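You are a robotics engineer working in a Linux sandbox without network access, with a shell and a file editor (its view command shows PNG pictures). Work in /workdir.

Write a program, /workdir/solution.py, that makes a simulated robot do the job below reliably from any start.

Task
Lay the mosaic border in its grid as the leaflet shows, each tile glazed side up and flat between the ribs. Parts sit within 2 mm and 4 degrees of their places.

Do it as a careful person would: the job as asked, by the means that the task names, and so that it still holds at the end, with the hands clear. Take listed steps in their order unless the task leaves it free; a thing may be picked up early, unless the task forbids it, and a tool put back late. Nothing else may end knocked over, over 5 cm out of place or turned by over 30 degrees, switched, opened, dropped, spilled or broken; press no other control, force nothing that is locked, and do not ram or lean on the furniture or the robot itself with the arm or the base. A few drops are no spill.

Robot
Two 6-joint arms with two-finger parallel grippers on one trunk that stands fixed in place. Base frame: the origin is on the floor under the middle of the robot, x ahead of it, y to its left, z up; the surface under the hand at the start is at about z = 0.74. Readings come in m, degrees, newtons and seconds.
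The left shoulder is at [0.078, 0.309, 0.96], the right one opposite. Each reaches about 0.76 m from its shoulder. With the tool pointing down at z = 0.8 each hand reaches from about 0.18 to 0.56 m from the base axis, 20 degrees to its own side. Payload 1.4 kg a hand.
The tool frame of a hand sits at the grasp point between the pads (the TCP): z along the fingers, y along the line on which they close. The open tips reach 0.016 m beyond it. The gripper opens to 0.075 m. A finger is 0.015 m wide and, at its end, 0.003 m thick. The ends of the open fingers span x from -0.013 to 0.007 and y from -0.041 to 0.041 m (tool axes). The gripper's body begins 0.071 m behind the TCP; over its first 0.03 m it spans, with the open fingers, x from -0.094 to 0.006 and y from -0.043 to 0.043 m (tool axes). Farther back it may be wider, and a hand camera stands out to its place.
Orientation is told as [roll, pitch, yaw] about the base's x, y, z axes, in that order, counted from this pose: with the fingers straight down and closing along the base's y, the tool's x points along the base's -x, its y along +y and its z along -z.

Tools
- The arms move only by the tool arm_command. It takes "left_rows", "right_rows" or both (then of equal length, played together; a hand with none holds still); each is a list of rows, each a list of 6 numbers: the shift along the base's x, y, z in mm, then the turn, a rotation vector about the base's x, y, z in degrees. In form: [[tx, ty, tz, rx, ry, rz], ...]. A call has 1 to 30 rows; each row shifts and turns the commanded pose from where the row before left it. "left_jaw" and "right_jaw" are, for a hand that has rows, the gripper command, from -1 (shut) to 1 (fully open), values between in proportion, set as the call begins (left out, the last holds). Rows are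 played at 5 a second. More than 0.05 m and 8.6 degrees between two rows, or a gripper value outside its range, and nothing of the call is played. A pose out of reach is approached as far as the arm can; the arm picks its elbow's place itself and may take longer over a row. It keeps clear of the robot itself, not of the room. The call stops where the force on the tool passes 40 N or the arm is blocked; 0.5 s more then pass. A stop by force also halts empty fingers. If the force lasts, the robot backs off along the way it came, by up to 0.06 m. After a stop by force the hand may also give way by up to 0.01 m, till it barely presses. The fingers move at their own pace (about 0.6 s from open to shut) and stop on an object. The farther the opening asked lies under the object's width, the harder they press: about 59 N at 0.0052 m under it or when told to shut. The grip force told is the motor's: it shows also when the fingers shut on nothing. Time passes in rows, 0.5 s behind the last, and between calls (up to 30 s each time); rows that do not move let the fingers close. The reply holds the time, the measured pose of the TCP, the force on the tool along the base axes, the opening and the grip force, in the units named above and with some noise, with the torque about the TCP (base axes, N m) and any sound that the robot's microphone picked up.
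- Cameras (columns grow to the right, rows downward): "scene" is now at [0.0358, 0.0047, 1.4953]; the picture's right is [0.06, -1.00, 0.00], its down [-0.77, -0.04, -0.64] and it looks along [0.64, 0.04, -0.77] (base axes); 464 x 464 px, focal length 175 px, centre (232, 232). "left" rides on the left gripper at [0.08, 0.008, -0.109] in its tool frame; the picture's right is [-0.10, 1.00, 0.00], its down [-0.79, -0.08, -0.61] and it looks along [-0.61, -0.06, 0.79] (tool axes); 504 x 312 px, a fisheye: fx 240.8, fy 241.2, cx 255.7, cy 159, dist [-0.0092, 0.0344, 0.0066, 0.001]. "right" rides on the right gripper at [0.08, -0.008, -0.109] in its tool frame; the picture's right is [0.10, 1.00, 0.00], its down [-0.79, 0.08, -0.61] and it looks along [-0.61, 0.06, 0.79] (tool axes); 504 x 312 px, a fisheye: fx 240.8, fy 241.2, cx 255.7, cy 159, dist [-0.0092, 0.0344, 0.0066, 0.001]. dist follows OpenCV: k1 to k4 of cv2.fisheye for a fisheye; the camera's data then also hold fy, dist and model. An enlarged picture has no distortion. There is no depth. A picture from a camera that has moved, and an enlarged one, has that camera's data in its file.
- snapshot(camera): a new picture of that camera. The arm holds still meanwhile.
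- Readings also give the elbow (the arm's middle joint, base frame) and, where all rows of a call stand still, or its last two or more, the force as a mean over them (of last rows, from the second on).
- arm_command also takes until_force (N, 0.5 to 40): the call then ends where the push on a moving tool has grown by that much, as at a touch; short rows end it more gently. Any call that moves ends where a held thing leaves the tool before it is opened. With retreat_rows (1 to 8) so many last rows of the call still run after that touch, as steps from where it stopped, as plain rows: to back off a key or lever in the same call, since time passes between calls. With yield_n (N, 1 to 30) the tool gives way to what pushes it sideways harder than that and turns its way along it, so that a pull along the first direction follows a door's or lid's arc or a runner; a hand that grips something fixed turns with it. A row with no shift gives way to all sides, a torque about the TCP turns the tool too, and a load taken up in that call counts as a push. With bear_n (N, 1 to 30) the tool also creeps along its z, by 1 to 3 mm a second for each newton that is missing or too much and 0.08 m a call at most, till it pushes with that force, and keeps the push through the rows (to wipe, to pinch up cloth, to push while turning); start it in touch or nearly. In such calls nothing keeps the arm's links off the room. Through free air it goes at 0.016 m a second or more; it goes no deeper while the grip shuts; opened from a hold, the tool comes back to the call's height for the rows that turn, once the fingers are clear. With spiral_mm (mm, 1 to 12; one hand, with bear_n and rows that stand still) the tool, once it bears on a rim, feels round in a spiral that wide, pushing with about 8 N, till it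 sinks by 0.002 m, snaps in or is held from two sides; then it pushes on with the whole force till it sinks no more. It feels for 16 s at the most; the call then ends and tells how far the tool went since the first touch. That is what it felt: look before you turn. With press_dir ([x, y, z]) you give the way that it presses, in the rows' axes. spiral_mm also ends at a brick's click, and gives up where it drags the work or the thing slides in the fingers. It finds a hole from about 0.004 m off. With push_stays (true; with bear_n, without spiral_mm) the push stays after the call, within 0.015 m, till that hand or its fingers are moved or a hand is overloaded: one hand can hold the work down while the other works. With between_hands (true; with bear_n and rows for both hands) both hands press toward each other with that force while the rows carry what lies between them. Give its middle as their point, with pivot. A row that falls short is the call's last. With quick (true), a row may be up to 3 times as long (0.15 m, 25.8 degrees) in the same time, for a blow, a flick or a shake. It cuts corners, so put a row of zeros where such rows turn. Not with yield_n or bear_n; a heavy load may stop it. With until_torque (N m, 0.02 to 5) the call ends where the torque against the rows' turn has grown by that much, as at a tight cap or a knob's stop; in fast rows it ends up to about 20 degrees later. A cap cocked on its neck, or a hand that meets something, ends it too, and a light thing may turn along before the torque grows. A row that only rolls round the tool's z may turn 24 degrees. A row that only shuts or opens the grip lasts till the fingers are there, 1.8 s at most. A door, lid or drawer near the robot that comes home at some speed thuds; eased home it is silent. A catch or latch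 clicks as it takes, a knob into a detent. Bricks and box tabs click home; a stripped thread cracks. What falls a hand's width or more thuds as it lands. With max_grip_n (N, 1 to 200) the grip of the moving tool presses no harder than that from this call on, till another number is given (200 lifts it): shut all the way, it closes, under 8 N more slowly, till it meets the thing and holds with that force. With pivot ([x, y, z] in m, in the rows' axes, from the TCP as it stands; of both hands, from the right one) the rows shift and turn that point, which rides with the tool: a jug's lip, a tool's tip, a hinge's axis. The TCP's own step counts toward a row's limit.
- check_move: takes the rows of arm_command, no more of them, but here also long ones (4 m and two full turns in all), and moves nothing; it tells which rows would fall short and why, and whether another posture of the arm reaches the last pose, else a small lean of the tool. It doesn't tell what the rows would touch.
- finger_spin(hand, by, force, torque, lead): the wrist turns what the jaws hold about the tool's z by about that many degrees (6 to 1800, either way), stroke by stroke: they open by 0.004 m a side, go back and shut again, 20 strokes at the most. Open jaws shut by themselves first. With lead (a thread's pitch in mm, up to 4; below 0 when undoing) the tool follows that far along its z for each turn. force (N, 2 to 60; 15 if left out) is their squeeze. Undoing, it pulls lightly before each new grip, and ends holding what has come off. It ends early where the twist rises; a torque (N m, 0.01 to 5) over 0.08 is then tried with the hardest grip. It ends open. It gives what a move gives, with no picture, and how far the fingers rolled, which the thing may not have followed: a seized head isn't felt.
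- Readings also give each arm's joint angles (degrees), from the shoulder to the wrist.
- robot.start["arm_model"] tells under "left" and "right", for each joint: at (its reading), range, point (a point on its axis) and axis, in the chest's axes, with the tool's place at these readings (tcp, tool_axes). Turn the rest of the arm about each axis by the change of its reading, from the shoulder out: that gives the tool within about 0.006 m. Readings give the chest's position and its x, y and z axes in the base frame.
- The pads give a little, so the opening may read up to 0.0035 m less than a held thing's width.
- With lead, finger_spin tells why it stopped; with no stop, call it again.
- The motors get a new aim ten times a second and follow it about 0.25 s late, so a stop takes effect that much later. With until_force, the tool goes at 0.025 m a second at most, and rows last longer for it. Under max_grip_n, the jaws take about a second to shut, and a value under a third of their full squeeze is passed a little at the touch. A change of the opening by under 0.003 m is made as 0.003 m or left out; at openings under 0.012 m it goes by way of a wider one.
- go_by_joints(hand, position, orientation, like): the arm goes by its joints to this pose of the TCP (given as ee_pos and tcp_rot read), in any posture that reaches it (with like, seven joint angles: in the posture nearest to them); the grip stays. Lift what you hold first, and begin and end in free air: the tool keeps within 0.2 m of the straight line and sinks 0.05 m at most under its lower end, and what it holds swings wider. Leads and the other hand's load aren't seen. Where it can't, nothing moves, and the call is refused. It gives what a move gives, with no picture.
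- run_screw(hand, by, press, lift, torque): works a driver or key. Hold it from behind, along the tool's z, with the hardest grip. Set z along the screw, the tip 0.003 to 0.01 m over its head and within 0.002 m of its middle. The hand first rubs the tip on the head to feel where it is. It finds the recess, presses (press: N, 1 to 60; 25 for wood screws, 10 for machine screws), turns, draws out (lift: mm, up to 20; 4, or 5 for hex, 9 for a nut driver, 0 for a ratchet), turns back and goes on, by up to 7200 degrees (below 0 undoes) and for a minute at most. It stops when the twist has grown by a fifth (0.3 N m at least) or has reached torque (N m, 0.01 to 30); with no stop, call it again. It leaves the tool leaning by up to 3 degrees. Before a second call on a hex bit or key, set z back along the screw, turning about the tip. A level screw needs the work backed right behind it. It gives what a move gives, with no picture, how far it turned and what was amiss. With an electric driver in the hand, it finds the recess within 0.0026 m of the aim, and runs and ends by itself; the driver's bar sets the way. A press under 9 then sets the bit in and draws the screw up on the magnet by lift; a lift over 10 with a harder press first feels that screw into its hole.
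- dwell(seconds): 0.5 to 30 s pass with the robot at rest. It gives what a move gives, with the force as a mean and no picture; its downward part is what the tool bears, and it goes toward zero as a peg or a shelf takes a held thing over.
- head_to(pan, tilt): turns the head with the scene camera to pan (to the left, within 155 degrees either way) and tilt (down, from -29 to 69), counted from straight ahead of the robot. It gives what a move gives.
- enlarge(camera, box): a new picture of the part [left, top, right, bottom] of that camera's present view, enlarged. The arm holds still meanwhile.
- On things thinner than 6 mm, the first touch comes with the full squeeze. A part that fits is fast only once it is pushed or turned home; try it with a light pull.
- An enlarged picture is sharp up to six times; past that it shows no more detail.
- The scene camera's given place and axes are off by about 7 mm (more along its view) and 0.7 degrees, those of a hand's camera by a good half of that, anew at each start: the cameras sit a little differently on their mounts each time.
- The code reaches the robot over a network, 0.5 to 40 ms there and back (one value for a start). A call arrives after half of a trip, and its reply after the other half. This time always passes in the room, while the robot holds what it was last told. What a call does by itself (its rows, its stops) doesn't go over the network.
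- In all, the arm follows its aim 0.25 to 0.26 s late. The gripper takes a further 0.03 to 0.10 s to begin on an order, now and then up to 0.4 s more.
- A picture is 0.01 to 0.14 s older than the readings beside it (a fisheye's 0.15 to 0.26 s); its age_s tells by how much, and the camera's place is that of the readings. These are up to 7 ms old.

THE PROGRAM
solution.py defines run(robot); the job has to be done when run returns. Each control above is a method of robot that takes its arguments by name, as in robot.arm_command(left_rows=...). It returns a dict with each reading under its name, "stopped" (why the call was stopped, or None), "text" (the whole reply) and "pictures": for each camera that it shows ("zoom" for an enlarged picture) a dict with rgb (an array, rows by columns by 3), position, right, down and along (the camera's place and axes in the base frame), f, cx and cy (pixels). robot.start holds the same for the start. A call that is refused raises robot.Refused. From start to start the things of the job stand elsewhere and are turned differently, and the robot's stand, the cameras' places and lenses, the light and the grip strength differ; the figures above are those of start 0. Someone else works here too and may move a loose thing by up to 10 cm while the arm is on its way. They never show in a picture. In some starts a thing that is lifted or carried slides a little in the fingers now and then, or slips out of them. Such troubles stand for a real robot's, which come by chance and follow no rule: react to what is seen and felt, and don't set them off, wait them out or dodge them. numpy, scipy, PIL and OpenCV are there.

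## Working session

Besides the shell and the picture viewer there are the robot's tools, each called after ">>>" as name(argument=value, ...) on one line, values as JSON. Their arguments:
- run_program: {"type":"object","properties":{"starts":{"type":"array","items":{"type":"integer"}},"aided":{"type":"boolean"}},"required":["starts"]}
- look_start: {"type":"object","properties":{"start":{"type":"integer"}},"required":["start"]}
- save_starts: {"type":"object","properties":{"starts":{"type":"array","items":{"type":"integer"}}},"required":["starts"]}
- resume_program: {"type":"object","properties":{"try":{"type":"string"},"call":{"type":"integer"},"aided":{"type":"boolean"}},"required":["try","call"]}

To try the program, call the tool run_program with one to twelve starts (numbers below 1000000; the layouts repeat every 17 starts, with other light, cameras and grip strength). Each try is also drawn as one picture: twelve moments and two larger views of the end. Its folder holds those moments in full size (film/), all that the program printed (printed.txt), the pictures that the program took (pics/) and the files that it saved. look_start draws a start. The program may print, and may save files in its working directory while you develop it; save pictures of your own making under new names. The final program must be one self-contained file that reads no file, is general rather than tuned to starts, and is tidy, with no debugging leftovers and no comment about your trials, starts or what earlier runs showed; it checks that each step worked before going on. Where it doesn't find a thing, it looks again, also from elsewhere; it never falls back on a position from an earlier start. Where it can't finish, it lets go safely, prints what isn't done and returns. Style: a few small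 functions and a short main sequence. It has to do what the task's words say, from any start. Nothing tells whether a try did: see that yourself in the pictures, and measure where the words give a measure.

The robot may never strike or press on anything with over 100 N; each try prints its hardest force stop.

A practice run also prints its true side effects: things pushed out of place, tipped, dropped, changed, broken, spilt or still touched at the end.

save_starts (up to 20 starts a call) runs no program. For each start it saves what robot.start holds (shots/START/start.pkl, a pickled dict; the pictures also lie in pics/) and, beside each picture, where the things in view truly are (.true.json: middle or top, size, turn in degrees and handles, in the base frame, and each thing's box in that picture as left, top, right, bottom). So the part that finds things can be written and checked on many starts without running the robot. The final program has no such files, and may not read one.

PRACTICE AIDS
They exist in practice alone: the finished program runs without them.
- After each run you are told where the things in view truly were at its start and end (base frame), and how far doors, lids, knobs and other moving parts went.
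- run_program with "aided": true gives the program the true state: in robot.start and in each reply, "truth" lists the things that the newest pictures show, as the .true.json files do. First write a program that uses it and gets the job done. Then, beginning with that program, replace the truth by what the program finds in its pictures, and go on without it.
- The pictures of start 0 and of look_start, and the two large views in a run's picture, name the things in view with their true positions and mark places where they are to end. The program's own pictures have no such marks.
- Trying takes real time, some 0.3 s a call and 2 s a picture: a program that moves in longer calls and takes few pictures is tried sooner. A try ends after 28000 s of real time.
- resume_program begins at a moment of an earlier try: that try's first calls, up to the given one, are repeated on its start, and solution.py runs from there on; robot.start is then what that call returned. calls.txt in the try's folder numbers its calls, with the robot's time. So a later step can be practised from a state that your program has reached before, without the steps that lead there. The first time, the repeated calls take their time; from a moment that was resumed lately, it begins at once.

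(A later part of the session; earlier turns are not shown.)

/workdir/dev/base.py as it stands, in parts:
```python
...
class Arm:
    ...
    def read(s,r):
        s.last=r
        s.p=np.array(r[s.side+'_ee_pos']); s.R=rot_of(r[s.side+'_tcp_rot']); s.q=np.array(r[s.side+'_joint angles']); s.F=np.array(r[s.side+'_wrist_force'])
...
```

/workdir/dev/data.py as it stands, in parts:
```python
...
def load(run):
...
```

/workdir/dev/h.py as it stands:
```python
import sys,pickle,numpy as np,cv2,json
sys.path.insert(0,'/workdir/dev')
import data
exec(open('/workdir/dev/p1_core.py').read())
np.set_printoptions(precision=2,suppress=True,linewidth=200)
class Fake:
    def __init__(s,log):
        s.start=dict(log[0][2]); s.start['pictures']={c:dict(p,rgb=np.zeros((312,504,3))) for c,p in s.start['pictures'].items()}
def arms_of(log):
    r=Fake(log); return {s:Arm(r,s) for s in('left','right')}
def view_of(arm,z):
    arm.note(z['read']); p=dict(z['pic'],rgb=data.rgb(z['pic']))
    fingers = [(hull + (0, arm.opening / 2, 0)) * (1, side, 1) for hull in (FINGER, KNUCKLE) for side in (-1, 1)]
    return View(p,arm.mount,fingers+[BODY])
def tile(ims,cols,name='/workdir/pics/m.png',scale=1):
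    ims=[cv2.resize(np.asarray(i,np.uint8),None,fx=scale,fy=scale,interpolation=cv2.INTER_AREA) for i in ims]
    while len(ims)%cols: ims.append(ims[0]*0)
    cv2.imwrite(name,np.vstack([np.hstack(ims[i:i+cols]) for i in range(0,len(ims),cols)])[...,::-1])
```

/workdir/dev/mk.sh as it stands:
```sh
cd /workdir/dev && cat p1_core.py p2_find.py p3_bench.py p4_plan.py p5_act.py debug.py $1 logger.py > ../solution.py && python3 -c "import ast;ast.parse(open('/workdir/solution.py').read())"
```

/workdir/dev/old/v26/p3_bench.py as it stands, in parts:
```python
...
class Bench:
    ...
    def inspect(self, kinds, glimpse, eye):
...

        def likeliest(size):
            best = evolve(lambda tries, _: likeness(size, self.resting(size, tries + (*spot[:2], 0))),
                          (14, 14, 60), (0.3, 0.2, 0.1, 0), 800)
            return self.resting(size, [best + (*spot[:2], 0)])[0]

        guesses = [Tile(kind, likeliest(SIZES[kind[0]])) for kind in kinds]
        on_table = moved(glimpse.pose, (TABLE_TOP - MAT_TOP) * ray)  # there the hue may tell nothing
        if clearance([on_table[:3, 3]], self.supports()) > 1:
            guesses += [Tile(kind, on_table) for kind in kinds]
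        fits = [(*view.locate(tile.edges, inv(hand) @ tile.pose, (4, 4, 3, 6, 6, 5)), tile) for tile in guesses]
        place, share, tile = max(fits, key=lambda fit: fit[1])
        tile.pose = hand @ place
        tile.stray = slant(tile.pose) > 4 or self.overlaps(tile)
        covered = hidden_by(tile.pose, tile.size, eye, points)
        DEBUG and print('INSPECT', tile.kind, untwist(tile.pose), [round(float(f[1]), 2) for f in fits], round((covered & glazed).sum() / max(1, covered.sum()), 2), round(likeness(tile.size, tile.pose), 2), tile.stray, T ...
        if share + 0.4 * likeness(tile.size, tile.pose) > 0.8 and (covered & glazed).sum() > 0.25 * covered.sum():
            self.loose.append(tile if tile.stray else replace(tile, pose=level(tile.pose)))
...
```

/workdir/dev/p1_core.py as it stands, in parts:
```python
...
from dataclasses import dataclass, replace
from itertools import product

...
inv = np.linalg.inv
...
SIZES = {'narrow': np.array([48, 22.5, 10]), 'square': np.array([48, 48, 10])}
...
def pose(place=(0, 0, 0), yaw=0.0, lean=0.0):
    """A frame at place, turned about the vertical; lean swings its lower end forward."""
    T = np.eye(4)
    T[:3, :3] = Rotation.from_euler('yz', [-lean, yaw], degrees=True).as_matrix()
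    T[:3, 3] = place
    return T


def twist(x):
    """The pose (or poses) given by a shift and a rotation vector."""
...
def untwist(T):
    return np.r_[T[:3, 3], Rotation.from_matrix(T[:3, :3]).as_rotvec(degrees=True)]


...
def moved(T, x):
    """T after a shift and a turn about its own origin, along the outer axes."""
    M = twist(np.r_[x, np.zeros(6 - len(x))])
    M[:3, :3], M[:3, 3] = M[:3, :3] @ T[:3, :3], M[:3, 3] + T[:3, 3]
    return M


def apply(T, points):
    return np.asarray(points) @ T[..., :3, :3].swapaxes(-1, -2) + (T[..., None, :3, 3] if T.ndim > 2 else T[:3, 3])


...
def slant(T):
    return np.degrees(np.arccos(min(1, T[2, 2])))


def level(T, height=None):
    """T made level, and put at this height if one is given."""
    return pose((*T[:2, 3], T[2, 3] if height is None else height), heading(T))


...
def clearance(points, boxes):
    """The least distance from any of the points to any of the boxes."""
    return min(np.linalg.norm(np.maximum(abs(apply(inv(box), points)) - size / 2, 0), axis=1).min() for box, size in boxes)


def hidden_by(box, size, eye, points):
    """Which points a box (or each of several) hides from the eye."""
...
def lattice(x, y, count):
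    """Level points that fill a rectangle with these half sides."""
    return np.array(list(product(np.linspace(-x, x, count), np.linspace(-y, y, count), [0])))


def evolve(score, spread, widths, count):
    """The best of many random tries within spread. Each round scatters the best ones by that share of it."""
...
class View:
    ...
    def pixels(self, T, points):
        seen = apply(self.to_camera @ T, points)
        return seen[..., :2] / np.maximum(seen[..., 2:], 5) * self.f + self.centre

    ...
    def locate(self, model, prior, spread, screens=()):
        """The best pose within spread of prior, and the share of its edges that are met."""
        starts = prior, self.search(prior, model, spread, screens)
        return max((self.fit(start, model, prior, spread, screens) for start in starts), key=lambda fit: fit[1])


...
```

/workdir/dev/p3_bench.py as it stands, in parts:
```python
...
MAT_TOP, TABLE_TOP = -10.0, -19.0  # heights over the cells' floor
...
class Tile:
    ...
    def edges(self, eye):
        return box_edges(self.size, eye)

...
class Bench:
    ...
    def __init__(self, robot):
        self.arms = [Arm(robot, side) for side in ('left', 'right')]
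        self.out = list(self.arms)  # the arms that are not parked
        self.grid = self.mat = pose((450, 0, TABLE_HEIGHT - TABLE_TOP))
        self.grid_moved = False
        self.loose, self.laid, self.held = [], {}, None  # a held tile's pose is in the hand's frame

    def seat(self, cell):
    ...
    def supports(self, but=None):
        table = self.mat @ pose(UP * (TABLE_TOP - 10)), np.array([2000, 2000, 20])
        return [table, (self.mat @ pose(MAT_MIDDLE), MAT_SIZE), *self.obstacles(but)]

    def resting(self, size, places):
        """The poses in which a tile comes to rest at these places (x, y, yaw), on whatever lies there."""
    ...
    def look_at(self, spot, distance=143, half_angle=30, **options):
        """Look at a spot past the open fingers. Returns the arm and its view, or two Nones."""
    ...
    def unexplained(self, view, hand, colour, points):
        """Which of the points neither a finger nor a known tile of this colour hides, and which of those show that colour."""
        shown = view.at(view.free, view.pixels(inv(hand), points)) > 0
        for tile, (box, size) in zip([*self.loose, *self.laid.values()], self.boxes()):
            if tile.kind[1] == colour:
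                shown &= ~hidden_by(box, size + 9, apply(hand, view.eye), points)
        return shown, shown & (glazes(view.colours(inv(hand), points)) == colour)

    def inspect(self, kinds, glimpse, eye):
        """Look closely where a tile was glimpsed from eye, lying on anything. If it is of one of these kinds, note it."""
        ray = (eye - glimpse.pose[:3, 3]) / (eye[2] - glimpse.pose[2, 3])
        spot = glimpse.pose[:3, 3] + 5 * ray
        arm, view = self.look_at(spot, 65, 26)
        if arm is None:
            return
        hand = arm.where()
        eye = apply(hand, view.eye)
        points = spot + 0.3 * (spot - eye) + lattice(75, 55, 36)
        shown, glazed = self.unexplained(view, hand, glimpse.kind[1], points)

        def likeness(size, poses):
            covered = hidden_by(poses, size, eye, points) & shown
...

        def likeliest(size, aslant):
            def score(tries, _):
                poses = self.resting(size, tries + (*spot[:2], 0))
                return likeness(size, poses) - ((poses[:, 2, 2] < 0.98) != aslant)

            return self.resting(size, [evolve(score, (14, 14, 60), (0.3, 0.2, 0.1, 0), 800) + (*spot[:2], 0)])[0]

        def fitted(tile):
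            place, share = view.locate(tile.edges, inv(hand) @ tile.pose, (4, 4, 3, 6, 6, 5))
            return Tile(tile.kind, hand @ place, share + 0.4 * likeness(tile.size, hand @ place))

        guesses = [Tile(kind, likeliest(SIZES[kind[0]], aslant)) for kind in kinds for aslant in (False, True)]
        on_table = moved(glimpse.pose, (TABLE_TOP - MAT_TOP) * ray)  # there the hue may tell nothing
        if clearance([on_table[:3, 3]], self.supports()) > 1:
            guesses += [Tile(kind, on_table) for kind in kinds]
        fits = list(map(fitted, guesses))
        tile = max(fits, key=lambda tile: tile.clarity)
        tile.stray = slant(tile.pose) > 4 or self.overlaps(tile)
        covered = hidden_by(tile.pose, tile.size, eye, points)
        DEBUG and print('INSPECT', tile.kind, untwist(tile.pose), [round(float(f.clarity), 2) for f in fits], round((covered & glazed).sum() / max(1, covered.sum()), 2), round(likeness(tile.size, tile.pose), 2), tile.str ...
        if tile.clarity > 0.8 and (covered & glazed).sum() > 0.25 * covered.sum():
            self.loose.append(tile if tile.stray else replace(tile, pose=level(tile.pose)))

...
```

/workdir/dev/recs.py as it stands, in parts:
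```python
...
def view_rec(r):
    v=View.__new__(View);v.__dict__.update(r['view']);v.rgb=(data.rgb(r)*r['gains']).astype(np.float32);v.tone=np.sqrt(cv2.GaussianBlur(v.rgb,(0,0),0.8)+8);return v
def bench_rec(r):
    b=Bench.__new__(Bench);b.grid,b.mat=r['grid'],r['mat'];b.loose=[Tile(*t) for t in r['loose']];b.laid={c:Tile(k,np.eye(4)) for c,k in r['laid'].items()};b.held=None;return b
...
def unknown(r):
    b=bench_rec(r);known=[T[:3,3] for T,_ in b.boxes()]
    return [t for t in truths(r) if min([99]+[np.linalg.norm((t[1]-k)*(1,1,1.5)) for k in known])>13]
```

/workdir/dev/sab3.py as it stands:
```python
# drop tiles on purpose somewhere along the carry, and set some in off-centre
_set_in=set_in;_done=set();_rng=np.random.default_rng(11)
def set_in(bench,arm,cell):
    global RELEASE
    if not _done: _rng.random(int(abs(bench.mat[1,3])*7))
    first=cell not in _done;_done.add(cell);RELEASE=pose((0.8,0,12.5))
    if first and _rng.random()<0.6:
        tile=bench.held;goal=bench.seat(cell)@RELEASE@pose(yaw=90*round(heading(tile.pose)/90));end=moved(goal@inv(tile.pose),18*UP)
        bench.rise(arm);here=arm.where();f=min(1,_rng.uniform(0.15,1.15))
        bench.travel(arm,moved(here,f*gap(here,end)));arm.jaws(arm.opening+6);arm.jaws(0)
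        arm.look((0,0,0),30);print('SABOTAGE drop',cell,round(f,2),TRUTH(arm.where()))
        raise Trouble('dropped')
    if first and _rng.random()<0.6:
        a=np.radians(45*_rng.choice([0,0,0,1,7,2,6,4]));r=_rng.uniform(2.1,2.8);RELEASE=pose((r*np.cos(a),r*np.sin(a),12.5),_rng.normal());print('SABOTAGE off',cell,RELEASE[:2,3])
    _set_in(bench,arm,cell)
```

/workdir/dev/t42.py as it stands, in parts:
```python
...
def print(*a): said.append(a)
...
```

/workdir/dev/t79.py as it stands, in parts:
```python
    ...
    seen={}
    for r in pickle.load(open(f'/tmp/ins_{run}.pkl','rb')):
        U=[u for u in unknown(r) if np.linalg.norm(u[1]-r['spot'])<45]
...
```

```bash
cd /workdir/dev; timeout 570 python3 t79.py /tmp/a.pkl 032_start315 032_start321 031_start315 031_start316 031_start318 031_start319 > /tmp/a.txt 2>&1; cat /tmp/a.txt | sed 's/np.float64//g;s/  */ /g'
```

```text
032_start315 107 narrow black ACC [(1.32, 0), (0.64, 30)] [('narrow', array([ 1., -1., -1.]), 0)] 2.5
032_start315 118 square yellow ACC [(1.34, 1), (0.76, 21)] [('square', array([-1., -0., -1.]), 0)] 2.5
032_start315 140 square yellow ACC [(1.11, 18), (1.15, 19)] [('square', array([ 1., 1., -1.]), 19)] 2.5
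032_start315 201 narrow red ACC [(1.16, 1), (1.17, 1)] [('narrow', array([-1., 1., 2.]), 0)] 2.4
032_start315 265 square green ACC [(1.31, 1), (0.47, 30)] [('square', array([-0., -0., 1.]), 0)] 2.5
032_start315 291 narrow brown ACC [(1.04, 1), (1.05, 15)] [('narrow', array([-3., 2., 5.]), 32)] 2.3
032_start315 303 narrow brown ACC [(1.02, 3), (1.07, 13)] [('narrow', array([-1., 1., 3.]), 32)] 2.2
032_start315 315 narrow brown ACC [(1.05, 1), (1.03, 15)] [('narrow', array([ 2., 1., -0.]), 32)] 2.5
032_start315 341 narrow brown [(0.16, 1), (0.16, 23), (0.28, 9)] [] 2.9
032_start321 61 square yellow ACC [(1.15, 1), (1.17, 1)] [('square', array([-1., 1., -1.]), 0)] 2.6
032_start321 107 narrow red ACC [(1.28, 1), (0.33, 13)] [('narrow', array([-1., 1., 0.]), 0)] 2.4
032_start321 249 square red ACC [(1.33, 0), (1.31, 1)] [('square', array([ 1., -1., -0.]), 0)] 2.5
032_start321 303 narrow yellow ACC [(1.28, 0), (0.28, 17)] [('narrow', array([-1., -1., 3.]), 0)] 2.7
032_start321 361 square black ACC [(1.24, 6), (0.39, 11)] [('square', array([-0., -1., 0.]), 6)] 2.5
032_start321 382 square black ACC [(1.21, 5), (0.35, 30)] [('square', array([-1., -1., 3.]), 6)] 2.8
032_start321 403 square black ACC [(1.23, 6), (0.34, 20)] [('square', array([-1., -1., 2.]), 6)] 2.7
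032_start321 502 narrow green ACC [(1.32, 3), (1.34, 6)] [('narrow', array([-2., -1., 4.]), 6)] 2.4
032_start321 523 narrow green ACC [(1.23, 3), (1.26, 6)] [('narrow', array([-2., -2., 6.]), 6)] 2.5
032_start321 542 narrow green ACC [(1.32, 4), (1.29, 8)] [('narrow', array([-1., -2., 3.]), 6)] 2.5
032_start321 700 square green ACC [(0.83, 11), (1.09, 37)] [('square', array([-0., -2., 0.]), 36)] 2.6
032_start321 773 square brown ACC [(1.25, 2), (0.83, 20)] [('square', array([ 1., -0., 0.]), 0)] 2.6
032_start321 849 narrow red ACC [(1.28, 10), (0.68, 38)] [('narrow', array([-1., -1., 3.]), 7)] 2.5
032_start321 985 narrow black ACC [(1.2, 10), (1.18, 14)] [('narrow', array([-0., -0., 1.]), 8)] 2.3
032_start321 1107 square yellow ACC [(1.32, 1), (1.31, 1)] [('square', array([-2., -3., -0.]), 0)] 2.7
031_start315 71 square yellow ACC [(1.34, 1), (1.33, 2)] [('square', array([-1., 1., 0.]), 0)] 2.5
031_start315 116 narrow red ACC [(1.09, 0), (1.05, 10)] [('narrow', array([-3., 1., 4.]), 28)] 2.4
031_start315 223 narrow brown ACC [(1.28, 1), (1.24, 12)] [('narrow', array([ 1., 1., -1.]), 0)] 2.4
031_start315 291 square red ACC [(1.21, 5), (0.53, 23)] [('square', array([-1., 0., 2.]), 6)] 2.4
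031_start315 367 narrow yellow ACC [(1.07, 3), (0.78, 6)] [('narrow', array([-1., 1., -1.]), 0)] 2.5
031_start315 433 square black ACC [(1.17, 4), (0.54, 29)] [('square', array([ 1., -1., 1.]), 0)] 2.5
031_start315 485 narrow green ACC [(1.01, 1), (1.27, 32)] [('narrow', array([-1., 2., 4.]), 27)] 2.3
031_start315 719 narrow black ACC [(1.23, 0), (1.19, 3)] [('narrow', array([-0., -1., -1.]), 0)] 2.3
031_start315 747 narrow black [(0.16, 1), (0.35, 16)] [] 2.6
031_start316 71 square yellow ACC [(1.28, 1), (0.38, 22)] [('square', array([1., 1., 1.]), 0)] 2.4
031_start316 122 square green ACC [(1.1, 11), (0.7, 7)] [('square', array([-0., 1., 2.]), 12)] 2.5
031_start316 197 narrow brown ACC [(1.0, 3), (0.66, 28)] [('narrow', array([1., 1., 2.]), 0)] 2.4
031_start316 267 square red ACC [(1.11, 20), (1.24, 21)] [('square', array([ 2., -1., 0.]), 20)] 2.9
031_start316 408 narrow green ACC [(1.16, 11), (1.32, 31), (1.16, 12)] [('narrow', array([0., 2., 2.]), 37)] 2.8
031_start316 543 square brown ACC [(1.19, 3), (1.19, 3)] [('square', array([-0., 1., 3.]), 0)] 2.6
031_start316 600 narrow red ACC [(1.28, 0), (0.8, 16)] [('narrow', array([-0., -0., -1.]), 0)] 2.7
031_start316 623 narrow red ACC [(1.29, 8), (0.47, 17)] [('narrow', array([-2., -1., 4.]), 12)] 2.5
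031_start316 682 square yellow ACC [(0.34, 5), (1.13, 25)] [('square', array([ 0., -1., 1.]), 28)] 2.7
031_start316 763 narrow black ACC [(0.96, 8), (1.0, 14)] [('narrow', array([0., 1., 4.]), 6)] 2.4
031_start316 829 square red ACC [(1.31, 1), (1.31, 1)] [('square', array([-0., 3., -0.]), 0)] 2.6
031_start316 878 square yellow ACC [(0.61, 11), (1.13, 27)] [('square', array([ 1., -0., 1.]), 29)] 2.4
031_start318 71 square yellow ACC [(1.06, 1), (0.63, 28)] [('square', array([ 0., 0., -1.]), 0)] 2.6
031_start318 143 narrow red [(0.65, 6), (0.79, 3)] [('narrow', array([-3., 7., 1.]), 90)] 2.4
031_start318 154 narrow red ACC [(0.52, 7), (0.87, 9)] [('narrow', array([-5., 6., 1.]), 90)] 2.4
031_start318 174 narrow red ACC [(0.98, 6), (1.01, 10)] [('narrow', array([-3., 6., -1.]), 90)] 2.4
031_start318 214 narrow red ACC [(0.63, 7), (0.88, 9)] [('narrow', array([-5., 5., 1.]), 90)] 2.3
031_start318 218 narrow red ACC [(1.02, 6), (1.0, 8)] [('narrow', array([ 1., 6., -5.]), 90)] 2.6
031_start318 261 narrow red ACC [(0.97, 12), (0.85, 5)] [('narrow', array([-5., 6., -0.]), 90)] 2.5
031_start318 470 narrow yellow ACC [(1.33, 1), (0.33, 31)] [('narrow', array([-2., -1., 3.]), 0)] 2.5
031_start318 536 square black ACC [(1.01, 1), (0.95, 7)] [('square', array([-1., -3., -0.]), 0)] 2.7
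031_start318 643 square green ACC [(1.16, 8), (0.64, 19)] [('square', array([-1., 1., 3.]), 8)] 2.8
031_start318 760 narrow red ACC [(1.26, 12), (0.3, 18)] [('narrow', array([ 3., -1., 1.]), 0)] 2.5
031_start318 821 square yellow ACC [(1.35, 2), (0.57, 15)] [('square', array([ 1., -1., 2.]), 7)] 2.5
031_start319 74 square yellow ACC [(1.28, 22), (1.23, 21)] [('square', array([-2., 1., 3.]), 21)] 2.5
031_start319 89 square yellow ACC [(1.2, 21), (1.21, 21)] [('square', array([-1., 2., 1.]), 21)] 2.3
031_start319 154 narrow red ACC [(1.32, 1), (1.01, 13)] [('narrow', array([-1., 2., 0.]), 0)] 2.4
031_start319 204 square green ACC [(1.28, 5), (0.58, 26)] [('square', array([ 1., -0., 3.]), 6)] 2.7
031_start319 269 narrow brown ACC [(1.31, 0), (1.23, 3)] [('narrow', array([-1., 1., 0.]), 0)] 2.6
031_start319 339 square red ACC [(0.89, 16), (1.24, 24)] [('square', array([ 2., -0., 0.]), 23)] 2.7
031_start319 431 square black ACC [(1.21, 0), (1.1, 8)] [('square', array([-0., -2., -1.]), 0)] 2.7
031_start319 621 square brown ACC [(1.22, 1), (1.17, 12)] [('square', array([1., 0., 1.]), 0)] 2.5
031_start319 659 square brown ACC [(1.1, 1), (0.64, 10)] [('square', array([ 1., -1., 1.]), 0)] 2.7
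031_start319 750 square yellow ACC [(0.71, 2), (1.16, 32)] [('square', array([-1., -1., 0.]), 29)] 2.6
031_start319 835 narrow black ACC [(0.44, 7), (1.21, 34)] [('narrow', array([1., 2., 5.]), 30)] 2.5
031_start319 907 square red ACC [(1.36, 1), (0.26, 12)] [('square', array([-1., 3., -0.]), 0)] 2.6
031_start319 968 square yellow ACC [(0.84, 7), (1.14, 25)] [('square', array([ 2., -1., -1.]), 27)] 2.5
031_start319 986 square yellow ACC [(0.38, 2), (1.17, 27)] [('square', array([ 2., -1., 1.]), 28)] 2.5
```

```bash
cd /workdir/dev; cat > t80.py <<'E'
from recs import *
ims=[]
for run,call in(('032_start315',291),('032_start315',303),('031_start315',116)):
    r=next(r for r in pickle.load(open(f'/tmp/ins_{run}.pkl','rb')) if r['call']==call);v=view_rec(r);b=bench_rec(r);hand=r['hand']
    u=[u for u in unknown(r) if np.linalg.norm(u[1]-r['spot'])<45][0];print(u,untwist(b.grid))
    t=Tile(r['kinds'][0],None);eye=apply(hand,v.eye);spot=r['spot'];points=spot+0.3*(spot-eye)+lattice(75,55,36)
    shown,glazed=b.unexplained(v,hand,t.kind[1],points)
    def likeness(size, poses):
        covered = hidden_by(poses, size, eye, points) & shown
        return (covered & glazed).sum(-1) / ((covered | glazed).sum(-1) + 20)
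    best=None
    for roll in(-u[3],u[3],0):
        T=pose(u[1],u[2]%180-90)@twist((0,0,0,roll,0,0));P,s=v.locate(t.edges,inv(hand)@T,(4,4,3,6,6,5));print(roll,untwist(hand@P),round(s,2),round(likeness(t.size,hand@P),2))
        if best is None or s>best[1]: best=P,s
    for dy in range(-8,9,2):
        T=b.resting(t.size,[(u[1][0],u[1][1]+dy,u[2]%180-90)])[0];print('  ',dy,untwist(T),round(likeness(t.size,T),2))
    im=np.clip(v.rgb*1.5,0,255).astype(np.uint8);c=v.pixels(best[0],(0,0,0)).astype(int);im=cv2.resize(im,None,fx=3,fy=3,interpolation=cv2.INTER_CUBIC)
    for p in v.edges(best[0],t.edges)[1]: cv2.circle(im,tuple(((p+.5)*3).astype(int)),1,(0,255,255),-1)
    ims.append(im[c[1]*3-250:c[1]*3+250,c[0]*3-200:c[0]*3+200])
tile(ims,3)
E
python3 t80.py
```

```text
('narrow', array([514.51, 251.93, 759.  ]), np.float64(82.10006424476633), 32) [462.01  77.36 759.     0.     0.    -2.9 ]
-32 [515.43 253.5  757.16 -33.21   1.76  -7.86] 0.87 0.73
32 [510.61 254.71 764.29  16.98  -0.34  -7.99] 0.67 0.65
0 [512.85 253.4  760.23  -2.13  -0.96  -7.84] 0.8 0.7
   -8 [514.51 243.93 767.64 -36.81   2.54  -7.63] 0.32
   -6 [514.51 245.93 765.71 -36.81   2.54  -7.63] 0.4
   -4 [514.51 247.93 765.49 -37.21  -3.19  -7.62] 0.46
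   -2 [514.51 249.93 763.78 -36.81   2.54  -7.63] 0.58
   0 [514.51 251.93 761.85 -36.81   2.54  -7.63] 0.68
   2 [514.51 253.93 761.85 -36.81   2.54  -7.63] 0.71
   4 [514.51 255.93 754.     0.     0.    -7.9 ] 0.61
   6 [514.51 257.93 754.     0.     0.    -7.9 ] 0.52
   8 [514.51 259.93 754.     0.     0.    -7.9 ] 0.44
('narrow', array([514.51, 251.93, 759.  ]), np.float64(82.10006424476633), 32) [462.01  77.36 759.     0.     0.    -2.9 ]
-32 [515.29 253.52 757.27 -32.64   1.89  -7.89] 0.88 0.73
32 [511.45 254.56 764.57  16.61  -1.85  -7.94] 0.67 0.66
0 [512.36 253.51 760.24  -1.26  -1.07  -7.91] 0.83 0.7
   -8 [514.51 243.93 767.64 -36.81   2.54  -7.63] 0.33
   -6 [514.51 245.93 765.71 -36.81   2.54  -7.63] 0.4
   -4 [514.51 247.93 765.49 -37.21  -3.19  -7.62] 0.46
   -2 [514.51 249.93 763.78 -36.81   2.54  -7.63] 0.56
   0 [514.51 251.93 761.85 -36.81   2.54  -7.63] 0.67
   2 [514.51 253.93 761.85 -36.81   2.54  -7.63] 0.71
   4 [514.51 255.93 754.     0.     0.    -7.9 ] 0.62
   6 [514.51 257.93 754.     0.     0.    -7.9 ] 0.52
   8 [514.51 259.93 754.     0.     0.    -7.9 ] 0.44
('narrow', array([491.85, 165.93, 768.  ]), np.float64(-93.05152642742027), 28) [461.44  76.42 759.     0.     0.    -3.05]
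-28 [487.72 165.96 775.61 -23.71   1.42  -2.66] 0.66 0.66
28 [492.71 166.42 767.27  28.94  -1.91  -3.05] 0.75 0.75
0 [488.88 166.84 771.79   0.17   0.01  -3.21] 0.8 0.72
   -8 [491.85 157.93 768.6    0.     0.    -3.05] 0.4
   -6 [491.85 159.93 768.6    0.     0.    -3.05] 0.49
   -4 [491.85 161.93 768.6    0.     0.    -3.05] 0.59
   -2 [491.85 163.93 768.6    0.     0.    -3.05] 0.71
   0 [491.85 165.93 768.6    0.     0.    -3.05] 0.75
   2 [491.85 167.93 771.75  11.53  -0.31  -3.04] 0.7
   4 [491.85 169.93 771.97  17.45  -0.46  -3.03] 0.6
   6 [491.85 171.93 771.97  17.45  -0.46  -3.03] 0.51
   8 [491.85 173.93 772.55  17.45  -0.46  -3.03] 0.42
```

View /workdir/pics/m.png

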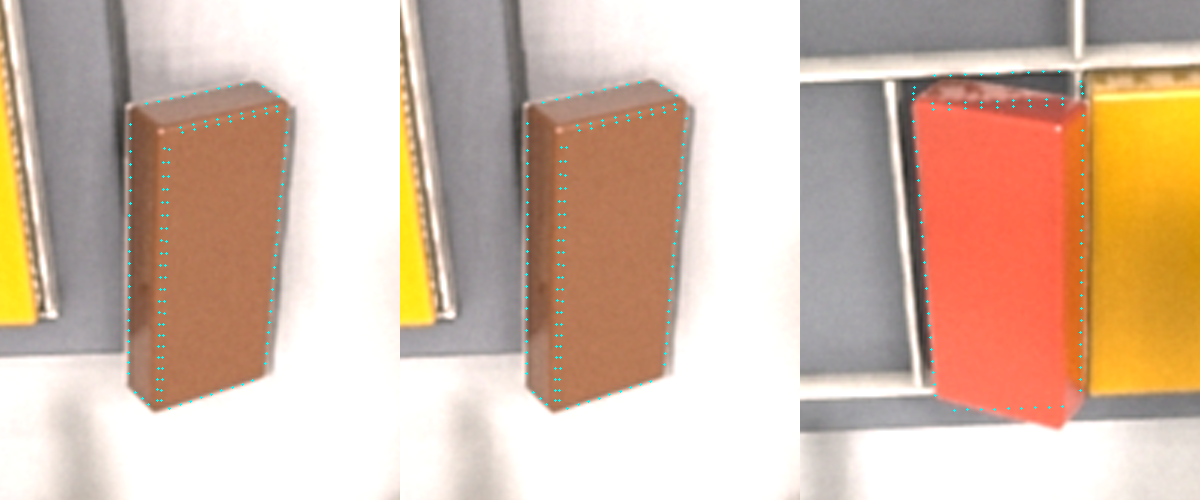

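```bash
cd /workdir/dev; cat > t81.py <<'E'
import os;os.environ['OMP_NUM_THREADS']=os.environ['OPENBLAS_NUM_THREADS']='1'
from recs import *
cv2.setNumThreads(1)
out=[]
for run in sys.argv[2:]:
    seen={}
    for r in pickle.load(open(f'/tmp/ins_{run}.pkl','rb')):
        U=[u for u in unknown(r) if np.linalg.norm(u[1]-r['spot'])<45 and u[3]<60]
        key=(r['glimpse'][0][1],*(r['spot'][:2]/40).round());seen[key]=seen.get(key,0)+1
        kinds=[k for k in r['kinds'] if any(u[0]==k[0] for u in U)]
        if seen[key]>3 or not kinds: continue
        v=view_rec(r);b=bench_rec(r);hand=r['hand'];t=Tile(kinds[0],None);eye=apply(hand,v.eye);spot=r['spot'];size=t.size
        points=spot+0.3*(spot-eye)+lattice(75,55,36);shown,glazed=b.unexplained(v,hand,t.kind[1],points)
        fine=spot+0.3*(spot-eye)+lattice(75,55,120);shown2,glazed2=b.unexplained(v,hand,t.kind[1],fine)
        def likeness(poses):
            covered = hidden_by(poses, size, eye, points) & shown
            return (covered & glazed).sum(-1) / ((covered | glazed).sum(-1) + 20)
        def like2(poses):
            covered = hidden_by(poses, size, eye, fine) & shown2
            return (covered & glazed2).sum(-1) / ((covered | glazed2).sum(-1) + 220)
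        def likeliest(aslant):
            def score(tries, _):
                poses = b.resting(size, tries + (*spot[:2], 0))
                return likeness(poses) - (0 if aslant is None else ((poses[:, 2, 2] < 0.98) != aslant))
            return b.resting(size, [evolve(score, (14, 14, 60), (0.3, 0.2, 0.1, 0), 800) + (*spot[:2], 0)])[0]
        G={k:likeliest(k) for k in(None,False,True)}
        for a in(-28,28):
            G['r%d'%a]=level(G[None])@twist((0,0,0,a,0,0));G['p%d'%a]=level(G[None])@twist((0,0,0,0,a,0))
        res={}
        for k,T in G.items():
            P,s=v.locate(t.edges,inv(hand)@T,(4,4,3,6,6,5));P=hand@P;res[k]=(P,s,likeness(P),like2(P))
        out.append((run,r['call'],kinds[0],[u for u in U if u[0]==kinds[0][0]][0],res))
pickle.dump(out,open(sys.argv[1],'wb'))
E
(python3 t81.py /tmp/a.pkl 032_start315 032_start321 031_start315 031_start316 030_start312 030_start313 & python3 t81.py /tmp/b.pkl 031_start317 031_start318 031_start319 031_start320 030_start314 030_start315; wait) 2>&1 | tail
cat > t82.py <<'E'
from recs import *
out=pickle.load(open('/tmp/a.pkl','rb'))+pickle.load(open('/tmp/b.pkl','rb'))
out=[o for o in out if max(x[1]+.4*x[2] for x in o[4].values())>.8];print(len(out))
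for keys in([None],[False,True],[None,'r-28','r28'],[None,'r-28','r28','p-28','p28'],[False,True,'r-28','r28']):
  for name,sc in(('s+.4l',lambda x:x[1]+.4*x[2]),('s+l2',lambda x:x[1]+x[3]),('s+2l2',lambda x:x[1]+2*x[3])):
    bad=[]
    for run,call,kind,u,res in out:
        P=max((res[k] for k in keys),key=sc)[0]
        if abs(slant(P)-u[3])>8.5 or np.linalg.norm(P[:3,3]-u[1])>8: bad.append(f'{run[1:3]}_{run[-2:]}:{call}{kind[0][0]}({u[3]}>{slant(P):.0f})')
    print(keys,name,len(bad),*bad)
E
python3 t82.py
```

```text
Traceback (most recent call last):
  File "/workdir/dev/t81.py", line 7, in <module>
    for r in pickle.load(open(f'/tmp/ins_{run}.pkl','rb')):
                         ~~~~^^^^^^^^^^^^^^^^^^^^^^^^^^^^
FileNotFoundError: [Errno 2] No such file or directory: '/tmp/ins_031_start320.pkl'Traceback (most recent call last):
  File "/workdir/dev/t82.py", line 2, in <module>
    out=pickle.load(open('/tmp/a.pkl','rb'))+pickle.load(open('/tmp/b.pkl','rb'))
                                                         ~~~~^^^^^^^^^^^^^^^^^^^
FileNotFoundError: [Errno 2] No such file or directory: '/tmp/b.pkl'
```

```bash
cd /workdir/dev; pkill -f rec2.py; python3 t81.py /tmp/b.pkl 031_start317 031_start318 031_start319 030_start314 030_start315; python3 t82.py
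```

```text
109
[None] s+.4l 7 32_15:291n(32>0) 32_15:303n(32>2) 32_15:315n(32>1) 31_15:116n(28>1) 31_16:763n(6>8) 30_12:452n(38>42) 31_18:760n(0>12)
[None] s+l2 7 32_15:291n(32>0) 32_15:303n(32>2) 32_15:315n(32>1) 31_15:116n(28>1) 31_16:763n(6>8) 30_12:452n(38>42) 31_18:760n(0>12)
[None] s+2l2 7 32_15:291n(32>0) 32_15:303n(32>2) 32_15:315n(32>1) 31_15:116n(28>1) 31_16:763n(6>8) 30_12:452n(38>42) 31_18:760n(0>12)
[False, True] s+.4l 6 32_15:291n(32>15) 32_15:303n(32>13) 32_15:315n(32>1) 31_15:116n(28>0) 30_12:452n(38>34) 31_18:760n(0>12)
[False, True] s+l2 7 32_15:291n(32>15) 32_15:303n(32>13) 32_15:315n(32>1) 31_15:116n(28>0) 30_12:452n(38>34) 31_18:760n(0>12) 30_15:493n(0>12)
[False, True] s+2l2 8 32_15:291n(32>1) 32_15:303n(32>13) 32_15:315n(32>1) 31_15:116n(28>0) 31_15:223n(0>12) 30_12:452n(38>34) 31_18:760n(0>12) 30_15:493n(0>12)
[None, 'r-28', 'r28'] s+.4l 6 31_15:116n(28>1) 31_16:763n(6>18) 30_12:53n(0>28) 30_12:189s(6>17) 30_12:452n(38>42) 31_18:760n(0>12)
[None, 'r-28', 'r28'] s+l2 6 31_15:116n(28>1) 31_16:763n(6>18) 30_12:53n(0>28) 30_12:189s(6>17) 30_12:452n(38>42) 31_18:760n(0>12)
[None, 'r-28', 'r28'] s+2l2 5 31_15:116n(28>1) 31_16:763n(6>18) 30_12:53n(0>28) 30_12:452n(38>42) 31_18:760n(0>12)
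[None, 'r-28', 'r28', 'p-28', 'p28'] s+.4l 13 32_15:201n(0>16) 32_21:107n(0>13) 32_21:985n(8>21) 31_15:116n(28>1) 31_15:367n(0>14) 30_12:53n(0>28) 30_12:189s(6>17) 30_12:452n(38>42) 31_17:1282s(0>14) 31_18:760n(0>12) 30_15:207s(29>41) 30_15:211s(29>38) 30_15:493n(0>13)
[None, 'r-28', 'r28', 'p-28', 'p28'] s+l2 12 32_21:107n(0>13) 32_21:985n(8>21) 31_15:116n(28>1) 31_15:367n(0>14) 31_15:719n(0>12) 30_12:53n(0>28) 30_12:189s(6>17) 30_12:452n(38>42) 31_17:1282s(0>13) 31_18:760n(0>12) 30_15:211s(29>38) 30_15:493n(0>13)
[None, 'r-28', 'r28', 'p-28', 'p28'] s+2l2 14 32_21:107n(0>14) 32_21:985n(8>22) 31_15:116n(28>1) 31_15:367n(0>14) 31_15:719n(0>12) 30_12:53n(0>28) 30_12:452n(38>42) 31_17:247n(0>13) 31_17:1282s(0>13) 31_18:760n(0>12) 31_19:269n(0>13) 30_14:753n(0>13) 30_15:211s(29>38) 30_15:493n(0>13)
[False, True, 'r-28', 'r28'] s+.4l 7 31_15:116n(28>0) 31_16:763n(6>18) 30_12:53n(0>28) 30_12:189s(6>17) 30_12:452n(38>34) 31_18:760n(0>12) 31_19:659s(0>15)
[False, True, 'r-28', 'r28'] s+l2 7 31_15:116n(28>0) 30_12:53n(0>28) 30_12:189s(6>17) 30_12:452n(38>34) 31_18:760n(0>12) 31_19:659s(0>15) 30_15:493n(0>12)
[False, True, 'r-28', 'r28'] s+2l2 7 31_15:116n(28>0) 31_15:223n(0>12) 30_12:53n(0>28) 30_12:452n(38>34) 31_18:760n(0>12) 31_19:659s(0>15) 30_15:493n(0>12)
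```

```bash
cd /workdir/dev; cat > t82.py <<'E'
from recs import *
out=pickle.load(open('/tmp/a.pkl','rb'))+pickle.load(open('/tmp/b.pkl','rb'))
out=[o for o in out if max(x[1]+.4*x[2] for x in o[4].values())>.8];print(len(out))
sc=lambda x:x[1]+.4*x[2]
for run,call,kind,u,res in out:
    b=max((res[k] for k in('r-28','r28')),key=sc);a=res[None]
    if sc(b)>sc(a)-.03 and abs(untwist(inv(a[0])@b[0])[3:]).max()>8: print(run,call,kind,u[3],'plain',round(slant(a[0])),round(sc(a),2),'roll',round(slant(b[0])),round(sc(b),2))
E
python3 t82.py
```

```text
109
032_start315 291 ('narrow', 'brown') 32 plain 0 1.04 roll 31 1.18
032_start315 303 ('narrow', 'brown') 32 plain 2 1.11 roll 31 1.17
032_start315 315 ('narrow', 'brown') 32 plain 1 1.06 roll 31 1.17
031_start316 122 ('square', 'green') 12 plain 11 1.1 roll 18 1.14
031_start316 763 ('narrow', 'black') 6 plain 8 0.95 roll 18 1.0
030_start312 53 ('narrow', 'red') 0 plain 1 1.25 roll 28 1.26
030_start312 189 ('square', 'green') 6 plain 4 1.17 roll 17 1.2
031_start317 187 ('square', 'green') 18 plain 16 1.09 roll 14 1.11
031_start318 643 ('square', 'green') 8 plain 8 1.16 roll 13 1.14
```

```bash
cd /workdir/dev; python3 - <<'E'
s=open('p3_bench.py').read()
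a=s[s.index("        def likeliest(size, aslant):"):s.index("        fits = list(map(fitted")]
b='''        def likeliest(size):
            best = evolve(lambda tries, _: likeness(size, self.resting(size, tries + (*spot[:2], 0))),
                          (14, 14, 60), (0.3, 0.2, 0.1, 0), 800)
            return self.resting(size, [best + (*spot[:2], 0)])[0]

        def fitted(tile):
            place, share = view.locate(tile.edges, inv(hand) @ tile.pose, (4, 4, 3, 6, 6, 5))
            return Tile(tile.kind, hand @ place, tile.clarity * (share + 0.4 * likeness(tile.size, hand @ place)))

        guesses = [Tile(kind, likeliest(SIZES[kind[0]])) for kind in kinds]
        guesses += [Tile(tile.kind, level(tile.pose) @ twist((0, 0, 0, roll, 0, 0)), 0.96)  # propped up along one side
                    for tile in guesses if tile.kind[0] == 'narrow' for roll in (-28, 28)]
        on_table = moved(glimpse.pose, (TABLE_TOP - MAT_TOP) * ray)  # there the hue may tell nothing
        if clearance([on_table[:3, 3]], self.supports()) > 1:
            guesses += [Tile(kind, on_table) for kind in kinds]
'''
s=s.replace(a,b)
a="        arm, view = self.look_at(spot, 65, 26)\n"
assert a in s
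s=s.replace(a,"        arm, view = self.look_at(spot, 65, 26, yaws=next(self.sides))\n")
a="        self.grid_moved = False\n        self.loose"
assert a in s
s=s.replace(a,"        self.grid_moved = False\n        self.sides = cycle([(0, 35), (0, 35), (35,)])  # yaws for close looks, so that a mistake is not repeated\n        self.loose")
open('p3_bench.py','w').write(s)
s=open('p1_core.py').read()
s=s.replace("from itertools import product","from itertools import cycle, product")
open('p1_core.py','w').write(s)
E
sed -n '/def inspect/,/def has/p' p3_bench.py; cd /workdir; bash dev/mk.sh sab3.py
```

```text
    def inspect(self, kinds, glimpse, eye):
        """Look closely where a tile was glimpsed from eye, lying on anything. If it is of one of these kinds, note it."""
        ray = (eye - glimpse.pose[:3, 3]) / (eye[2] - glimpse.pose[2, 3])
        spot = glimpse.pose[:3, 3] + 5 * ray
        arm, view = self.look_at(spot, 65, 26, yaws=next(self.sides))
        if arm is None:
            return
        hand = arm.where()
        eye = apply(hand, view.eye)
        points = spot + 0.3 * (spot - eye) + lattice(75, 55, 36)
        shown, glazed = self.unexplained(view, hand, glimpse.kind[1], points)

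        def likeness(size, poses):
            covered = hidden_by(poses, size, eye, points) & shown
            return (covered & glazed).sum(-1) / ((covered | glazed).sum(-1) + 20)

        def likeliest(size):
            best = evolve(lambda tries, _: likeness(size, self.resting(size, tries + (*spot[:2], 0))),
                          (14, 14, 60), (0.3, 0.2, 0.1, 0), 800)
            return self.resting(size, [best + (*spot[:2], 0)])[0]

        def fitted(tile):
            place, share = view.locate(tile.edges, inv(hand) @ tile.pose, (4, 4, 3, 6, 6, 5))
            return Tile(tile.kind, hand @ place, tile.clarity * (share + 0.4 * likeness(tile.size, hand @ place)))

        guesses = [Tile(kind, likeliest(SIZES[kind[0]])) for kind in kinds]
        guesses += [Tile(tile.kind, level(tile.pose) @ twist((0, 0, 0, roll, 0, 0)), 0.96)  # propped up along one side
                    for tile in guesses if tile.kind[0] == 'narrow' for roll in (-28, 28)]
        on_table = moved(glimpse.pose, (TABLE_TOP - MAT_TOP) * ray)  # there the hue may tell nothing
        if clearance([on_table[:3, 3]], self.supports()) > 1:
            guesses += [Tile(kind, on_table) for kind in kinds]
        fits = list(map(fitted, guesses))
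        tile = max(fits, key=lambda tile: tile.clarity)
        tile.stray = slant(tile.pose) > 4 or self.overlaps(tile)
        covered = hidden_by(tile.pose, tile.size, eye, points)
        DEBUG and print('INSPECT', tile.kind, untwist(tile.pose), [round(float(f.clarity), 2) for f in fits], round((covered & glazed).sum() / max(1, covered.sum()), 2), round(likeness(tile.size, tile.pose), 2), tile.stray, TRUTH(tile.pose))
        if tile.clarity > 0.8 and (covered & glazed).sum() > 0.25 * covered.sum():
            self.loose.append(tile if tile.stray else replace(tile, pose=level(tile.pose)))

    def has(self, kind):
```

>>> run_program(starts=[315,322,323,324], aided=true)

```text
start 315: the program ran to its end; ended at 1811 s after 1094 calls; force stops 5, the hardest at 43 N; side effects: none; picture: runs/033_start315/film.png
truly, at the start (base frame, m): mosaic grid middle [0.46, 0.08, 0.756], turned -90.0 degrees; square mosaic tile middle [0.505, -0.142, 0.754], turned -89.0 degrees; narrow mosaic tile middle [0.421, 0.384, 0.754], turned -92.0 degrees; square mosaic tile middle [0.589, -0.224, 0.754], turned -91.0 degrees; narrow mosaic tile middle [0.517, 0.312, 0.754], turned 86.0 degrees; square mosaic tile middle [0.587, -0.02, 0.754], turned -87.0 degrees; narrow mosaic tile middle [0.421, -0.224, 0.754], turned -87.0 degrees; square mosaic tile middle [0.505, -0.224, 0.754], turned -91.0 degrees; narrow mosaic tile middle [0.589, 0.302, 0.754], turned -90.0 degrees; square mosaic tile middle [0.505, 0.384, 0.754], turned -89.0 degrees; square mosaic tile middle [0.587, 0.18, 0.754], turned -94.0 degrees; narrow mosaic tile middle [0.421, -0.16, 0.754], turned -143.0 degrees; square mosaic tile middle [0.421, 0.302, 0.754], turned -92.0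 degrees; narrow mosaic tile middle [0.587, 0.08, 0.754], turned -87.0 degrees; square mosaic tile middle [0.606, 0.393, 0.754], turned 155.0 degrees; square mosaic tile middle [0.605, -0.144, 0.754], turned -47.0 degrees
truly, at the end (base frame, m): mosaic grid middle [0.461, 0.081, 0.756], turned -90.0 degrees; square mosaic tile middle [0.438, 0.081, 0.764], turned -90.0 degrees; narrow mosaic tile middle [0.49, 0.17, 0.764], turned -90.0 degrees; square mosaic tile middle [0.439, 0.208, 0.764], turned -90.0 degrees; narrow mosaic tile middle [0.49, 0.093, 0.764], turned 90.0 degrees; square mosaic tile middle [0.439, 0.004, 0.764], turned -90.0 degrees; narrow mosaic tile middle [0.49, 0.017, 0.764], turned -90.0 degrees; square mosaic tile middle [0.49, -0.021, 0.764], turned -90.0 degrees; narrow mosaic tile middle [0.49, -0.059, 0.764], turned -90.0 degrees; square mosaic tile middle [0.49, 0.132, 0.764], turned -90.0 degrees; square mosaic tile middle [0.439, 0.157, 0.764], turned -90.0 degrees; narrow mosaic tile middle [0.439, 0.119, 0.764], turned -90.0 degrees; square mosaic tile middle [0.489, 0.208, 0.764], turned -90.0 degrees; narrow mosaic tile middle [0.439, 0.043, 0.764], turned 90.0 degrees; square mosaic tile middle [0.489, 0.055, 0.764], turned -90.0 degrees; square mosaic tile middle [0.438, -0.047, 0.764], turned -90.0 degrees
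LEAFLET True
TILES 15 Counter()
The border is laid.

start 322: the program ran to its end; ended at 7314 s after 3550 calls; force stops 0; side effects: none; picture: runs/033_start322/film.png
truly, at the start (base frame, m): mosaic grid middle [0.462, 0.024, 0.756], turned -88.0 degrees; square mosaic tile middle [0.514, -0.196, 0.754], turned -87.0 degrees; narrow mosaic tile middle [0.413, 0.327, 0.754], turned -90.0 degrees; square mosaic tile middle [0.601, -0.276, 0.754], turned -89.0 degrees; narrow mosaic tile middle [0.495, 0.264, 0.754], turned 19.0 degrees; square mosaic tile middle [0.592, -0.072, 0.754], turned -85.0 degrees; narrow mosaic tile middle [0.433, -0.281, 0.754], turned -85.0 degrees; square mosaic tile middle [0.517, -0.278, 0.754], turned -89.0 degrees; narrow mosaic tile middle [0.579, 0.26, 0.754], turned 8.0 degrees; square mosaic tile middle [0.497, 0.329, 0.754], turned -87.0 degrees; square mosaic tile middle [0.586, 0.128, 0.754], turned -92.0 degrees; narrow mosaic tile middle [0.449, -0.191, 0.754], turned 122.0 degrees; square mosaic tile middle [0.416, 0.245, 0.754], turned -90.0 degrees; narrow mosaic tile middle [0.589, 0.028, 0.754], turned -85.0 degrees; square mosaic tile middle [0.59, 0.348, 0.754], turned -87.0 degrees; square mosaic tile middle [0.598, -0.194, 0.754], turned -87.0 degrees
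truly, at the end (base frame, m): mosaic grid middle [0.463, 0.024, 0.756], turned -88.0 degrees; square mosaic tile middle [0.44, 0.024, 0.764], turned -89.0 degrees; narrow mosaic tile middle [0.445, 0.22, 0.754], turned 69.0 degrees; square mosaic tile middle [0.436, 0.151, 0.764], turned -88.0 degrees; narrow mosaic tile middle [0.491, 0.038, 0.764], turned 92.0 degrees; square mosaic tile middle [0.492, 0.0, 0.764], turned -178.0 degrees; narrow mosaic tile middle [0.494, -0.039, 0.764], turned -88.0 degrees; square mosaic tile middle [0.494, -0.077, 0.764], turned -88.0 degrees; narrow mosaic tile middle [0.495, -0.116, 0.764], turned -88.0 degrees; square mosaic tile middle [0.49, 0.075, 0.764], turned -88.0 degrees; square mosaic tile middle [0.438, 0.1, 0.764], turned -88.0 degrees; narrow mosaic tile middle [0.488, 0.114, 0.764], turned 92.0 degrees; square mosaic tile middle [0.487, 0.153, 0.764], turned -88.0 degrees; narrow mosaic tile middle [0.441, -0.015, 0.764], turned -88.0 degrees; square mosaic tile middle [0.443, -0.053, 0.764], turned -88.0 degrees; square mosaic tile middle [0.444, -0.104, 0.764], turned -88.0 degrees
LEAFLET True
TILES 15 Counter()
Not done: cells [11], counted from the back left.

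start 323: the program ran to its end; ended at 5509 s after 2672 calls; force stops 0; side effects: none; picture: runs/033_start323/film.png
truly, at the start (base frame, m): mosaic grid middle [0.46, -0.02, 0.756], turned -90.0 degrees; square mosaic tile middle [0.505, -0.242, 0.754], turned -89.0 degrees; narrow mosaic tile middle [0.421, 0.284, 0.754], turned -92.0 degrees; square mosaic tile middle [0.598, -0.317, 0.754], turned -50.0 degrees; narrow mosaic tile middle [0.505, 0.202, 0.754], turned -86.0 degrees; square mosaic tile middle [0.587, -0.12, 0.754], turned -87.0 degrees; narrow mosaic tile middle [0.421, -0.324, 0.754], turned -87.0 degrees; square mosaic tile middle [0.505, -0.324, 0.754], turned -91.0 degrees; narrow mosaic tile middle [0.589, 0.202, 0.754], turned -90.0 degrees; square mosaic tile middle [0.505, 0.284, 0.754], turned -89.0 degrees; square mosaic tile middle [0.569, 0.089, 0.754], turned 17.0 degrees; narrow mosaic tile middle [0.437, -0.24, 0.754], turned -75.0 degrees; square mosaic tile middle [0.421, 0.202, 0.754], turned -92.0 degrees; narrow mosaic tile middle [0.587, -0.02, 0.754], turned -87.0 degrees; square mosaic tile middle [0.589, 0.284, 0.754], turned -93.0 degrees; square mosaic tile middle [0.589, -0.242, 0.754], turned -89.0 degrees
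truly, at the end (base frame, m): mosaic grid middle [0.46, -0.02, 0.756], turned -90.0 degrees; square mosaic tile middle [0.438, -0.02, 0.764], turned -90.0 degrees; narrow mosaic tile middle [0.489, 0.069, 0.764], turned -90.0 degrees; square mosaic tile middle [0.438, 0.108, 0.764], turned -89.0 degrees; narrow mosaic tile middle [0.5, 0.164, 0.754], turned 87.0 degrees; square mosaic tile middle [0.489, -0.045, 0.764], turned -90.0 degrees; narrow mosaic tile middle [0.489, -0.083, 0.764], turned -90.0 degrees; square mosaic tile middle [0.488, -0.122, 0.764], turned 0.0 degrees; narrow mosaic tile middle [0.489, -0.16, 0.764], turned -90.0 degrees; square mosaic tile middle [0.489, 0.031, 0.764], turned 0.0 degrees; square mosaic tile middle [0.438, 0.056, 0.764], turned 0.0 degrees; narrow mosaic tile middle [0.438, 0.019, 0.764], turned -90.0 degrees; square mosaic tile middle [0.489, 0.108, 0.764], turned -90.0 degrees; narrow mosaic tile middle [0.438, -0.058, 0.764], turned -90.0 degrees; square mosaic tile middle [0.438, -0.096, 0.764], turned -90.0 degrees; square mosaic tile middle [0.438, -0.147, 0.764], turned -90.0 degrees
LEAFLET True
TILES 15 Counter()
Not done: cells [4], counted from the back left.

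start 324: the program ran to its end; ended at 1530 s after 962 calls; force stops 0; side effects: none; picture: runs/033_start324/film.png
truly, at the start (base frame, m): mosaic grid middle [0.46, -0.02, 0.756], turned -90.0 degrees; square mosaic tile middle [0.505, -0.242, 0.754], turned -89.0 degrees; narrow mosaic tile middle [0.439, 0.266, 0.754], turned -165.0 degrees; square mosaic tile middle [0.589, -0.324, 0.754], turned -91.0 degrees; narrow mosaic tile middle [0.505, 0.202, 0.754], turned -86.0 degrees; square mosaic tile middle [0.587, -0.12, 0.754], turned -87.0 degrees; narrow mosaic tile middle [0.421, -0.324, 0.754], turned -87.0 degrees; square mosaic tile middle [0.505, -0.324, 0.754], turned -91.0 degrees; narrow mosaic tile middle [0.589, 0.202, 0.754], turned -90.0 degrees; square mosaic tile middle [0.507, 0.27, 0.754], turned -39.0 degrees; square mosaic tile middle [0.587, 0.08, 0.754], turned -94.0 degrees; narrow mosaic tile middle [0.421, -0.242, 0.754], turned -90.0 degrees; square mosaic tile middle [0.435, 0.186, 0.754], turned 173.0 degrees; narrow mosaic tile middle [0.587, -0.02, 0.754], turned -87.0 degrees; square mosaic tile middle [0.589, 0.284, 0.754], turned -93.0 degrees; square mosaic tile middle [0.582, -0.254, 0.754], turned 70.0 degrees
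truly, at the end (base frame, m): mosaic grid middle [0.46, -0.02, 0.756], turned -90.0 degrees; square mosaic tile middle [0.438, -0.02, 0.764], turned -90.0 degrees; narrow mosaic tile middle [0.489, 0.069, 0.764], turned -90.0 degrees; square mosaic tile middle [0.438, 0.108, 0.764], turned -90.0 degrees; narrow mosaic tile middle [0.489, -0.007, 0.764], turned 90.0 degrees; square mosaic tile middle [0.489, -0.045, 0.764], turned -90.0 degrees; narrow mosaic tile middle [0.488, -0.084, 0.764], turned -90.0 degrees; square mosaic tile middle [0.489, -0.122, 0.764], turned -90.0 degrees; narrow mosaic tile middle [0.488, -0.161, 0.764], turned -90.0 degrees; square mosaic tile middle [0.488, 0.031, 0.764], turned 0.0 degrees; square mosaic tile middle [0.437, 0.057, 0.764], turned -90.0 degrees; narrow mosaic tile middle [0.438, 0.018, 0.764], turned -90.0 degrees; square mosaic tile middle [0.489, 0.107, 0.764], turned 90.0 degrees; narrow mosaic tile middle [0.438, -0.058, 0.764], turned -90.0 degrees; square mosaic tile middle [0.438, -0.097, 0.764], turned -90.0 degrees; square mosaic tile middle [0.438, -0.148, 0.764], turned 90.0 degrees
LEAFLET True
TILES 14 Counter({('square', 'black'): 1})
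The border is laid.
```

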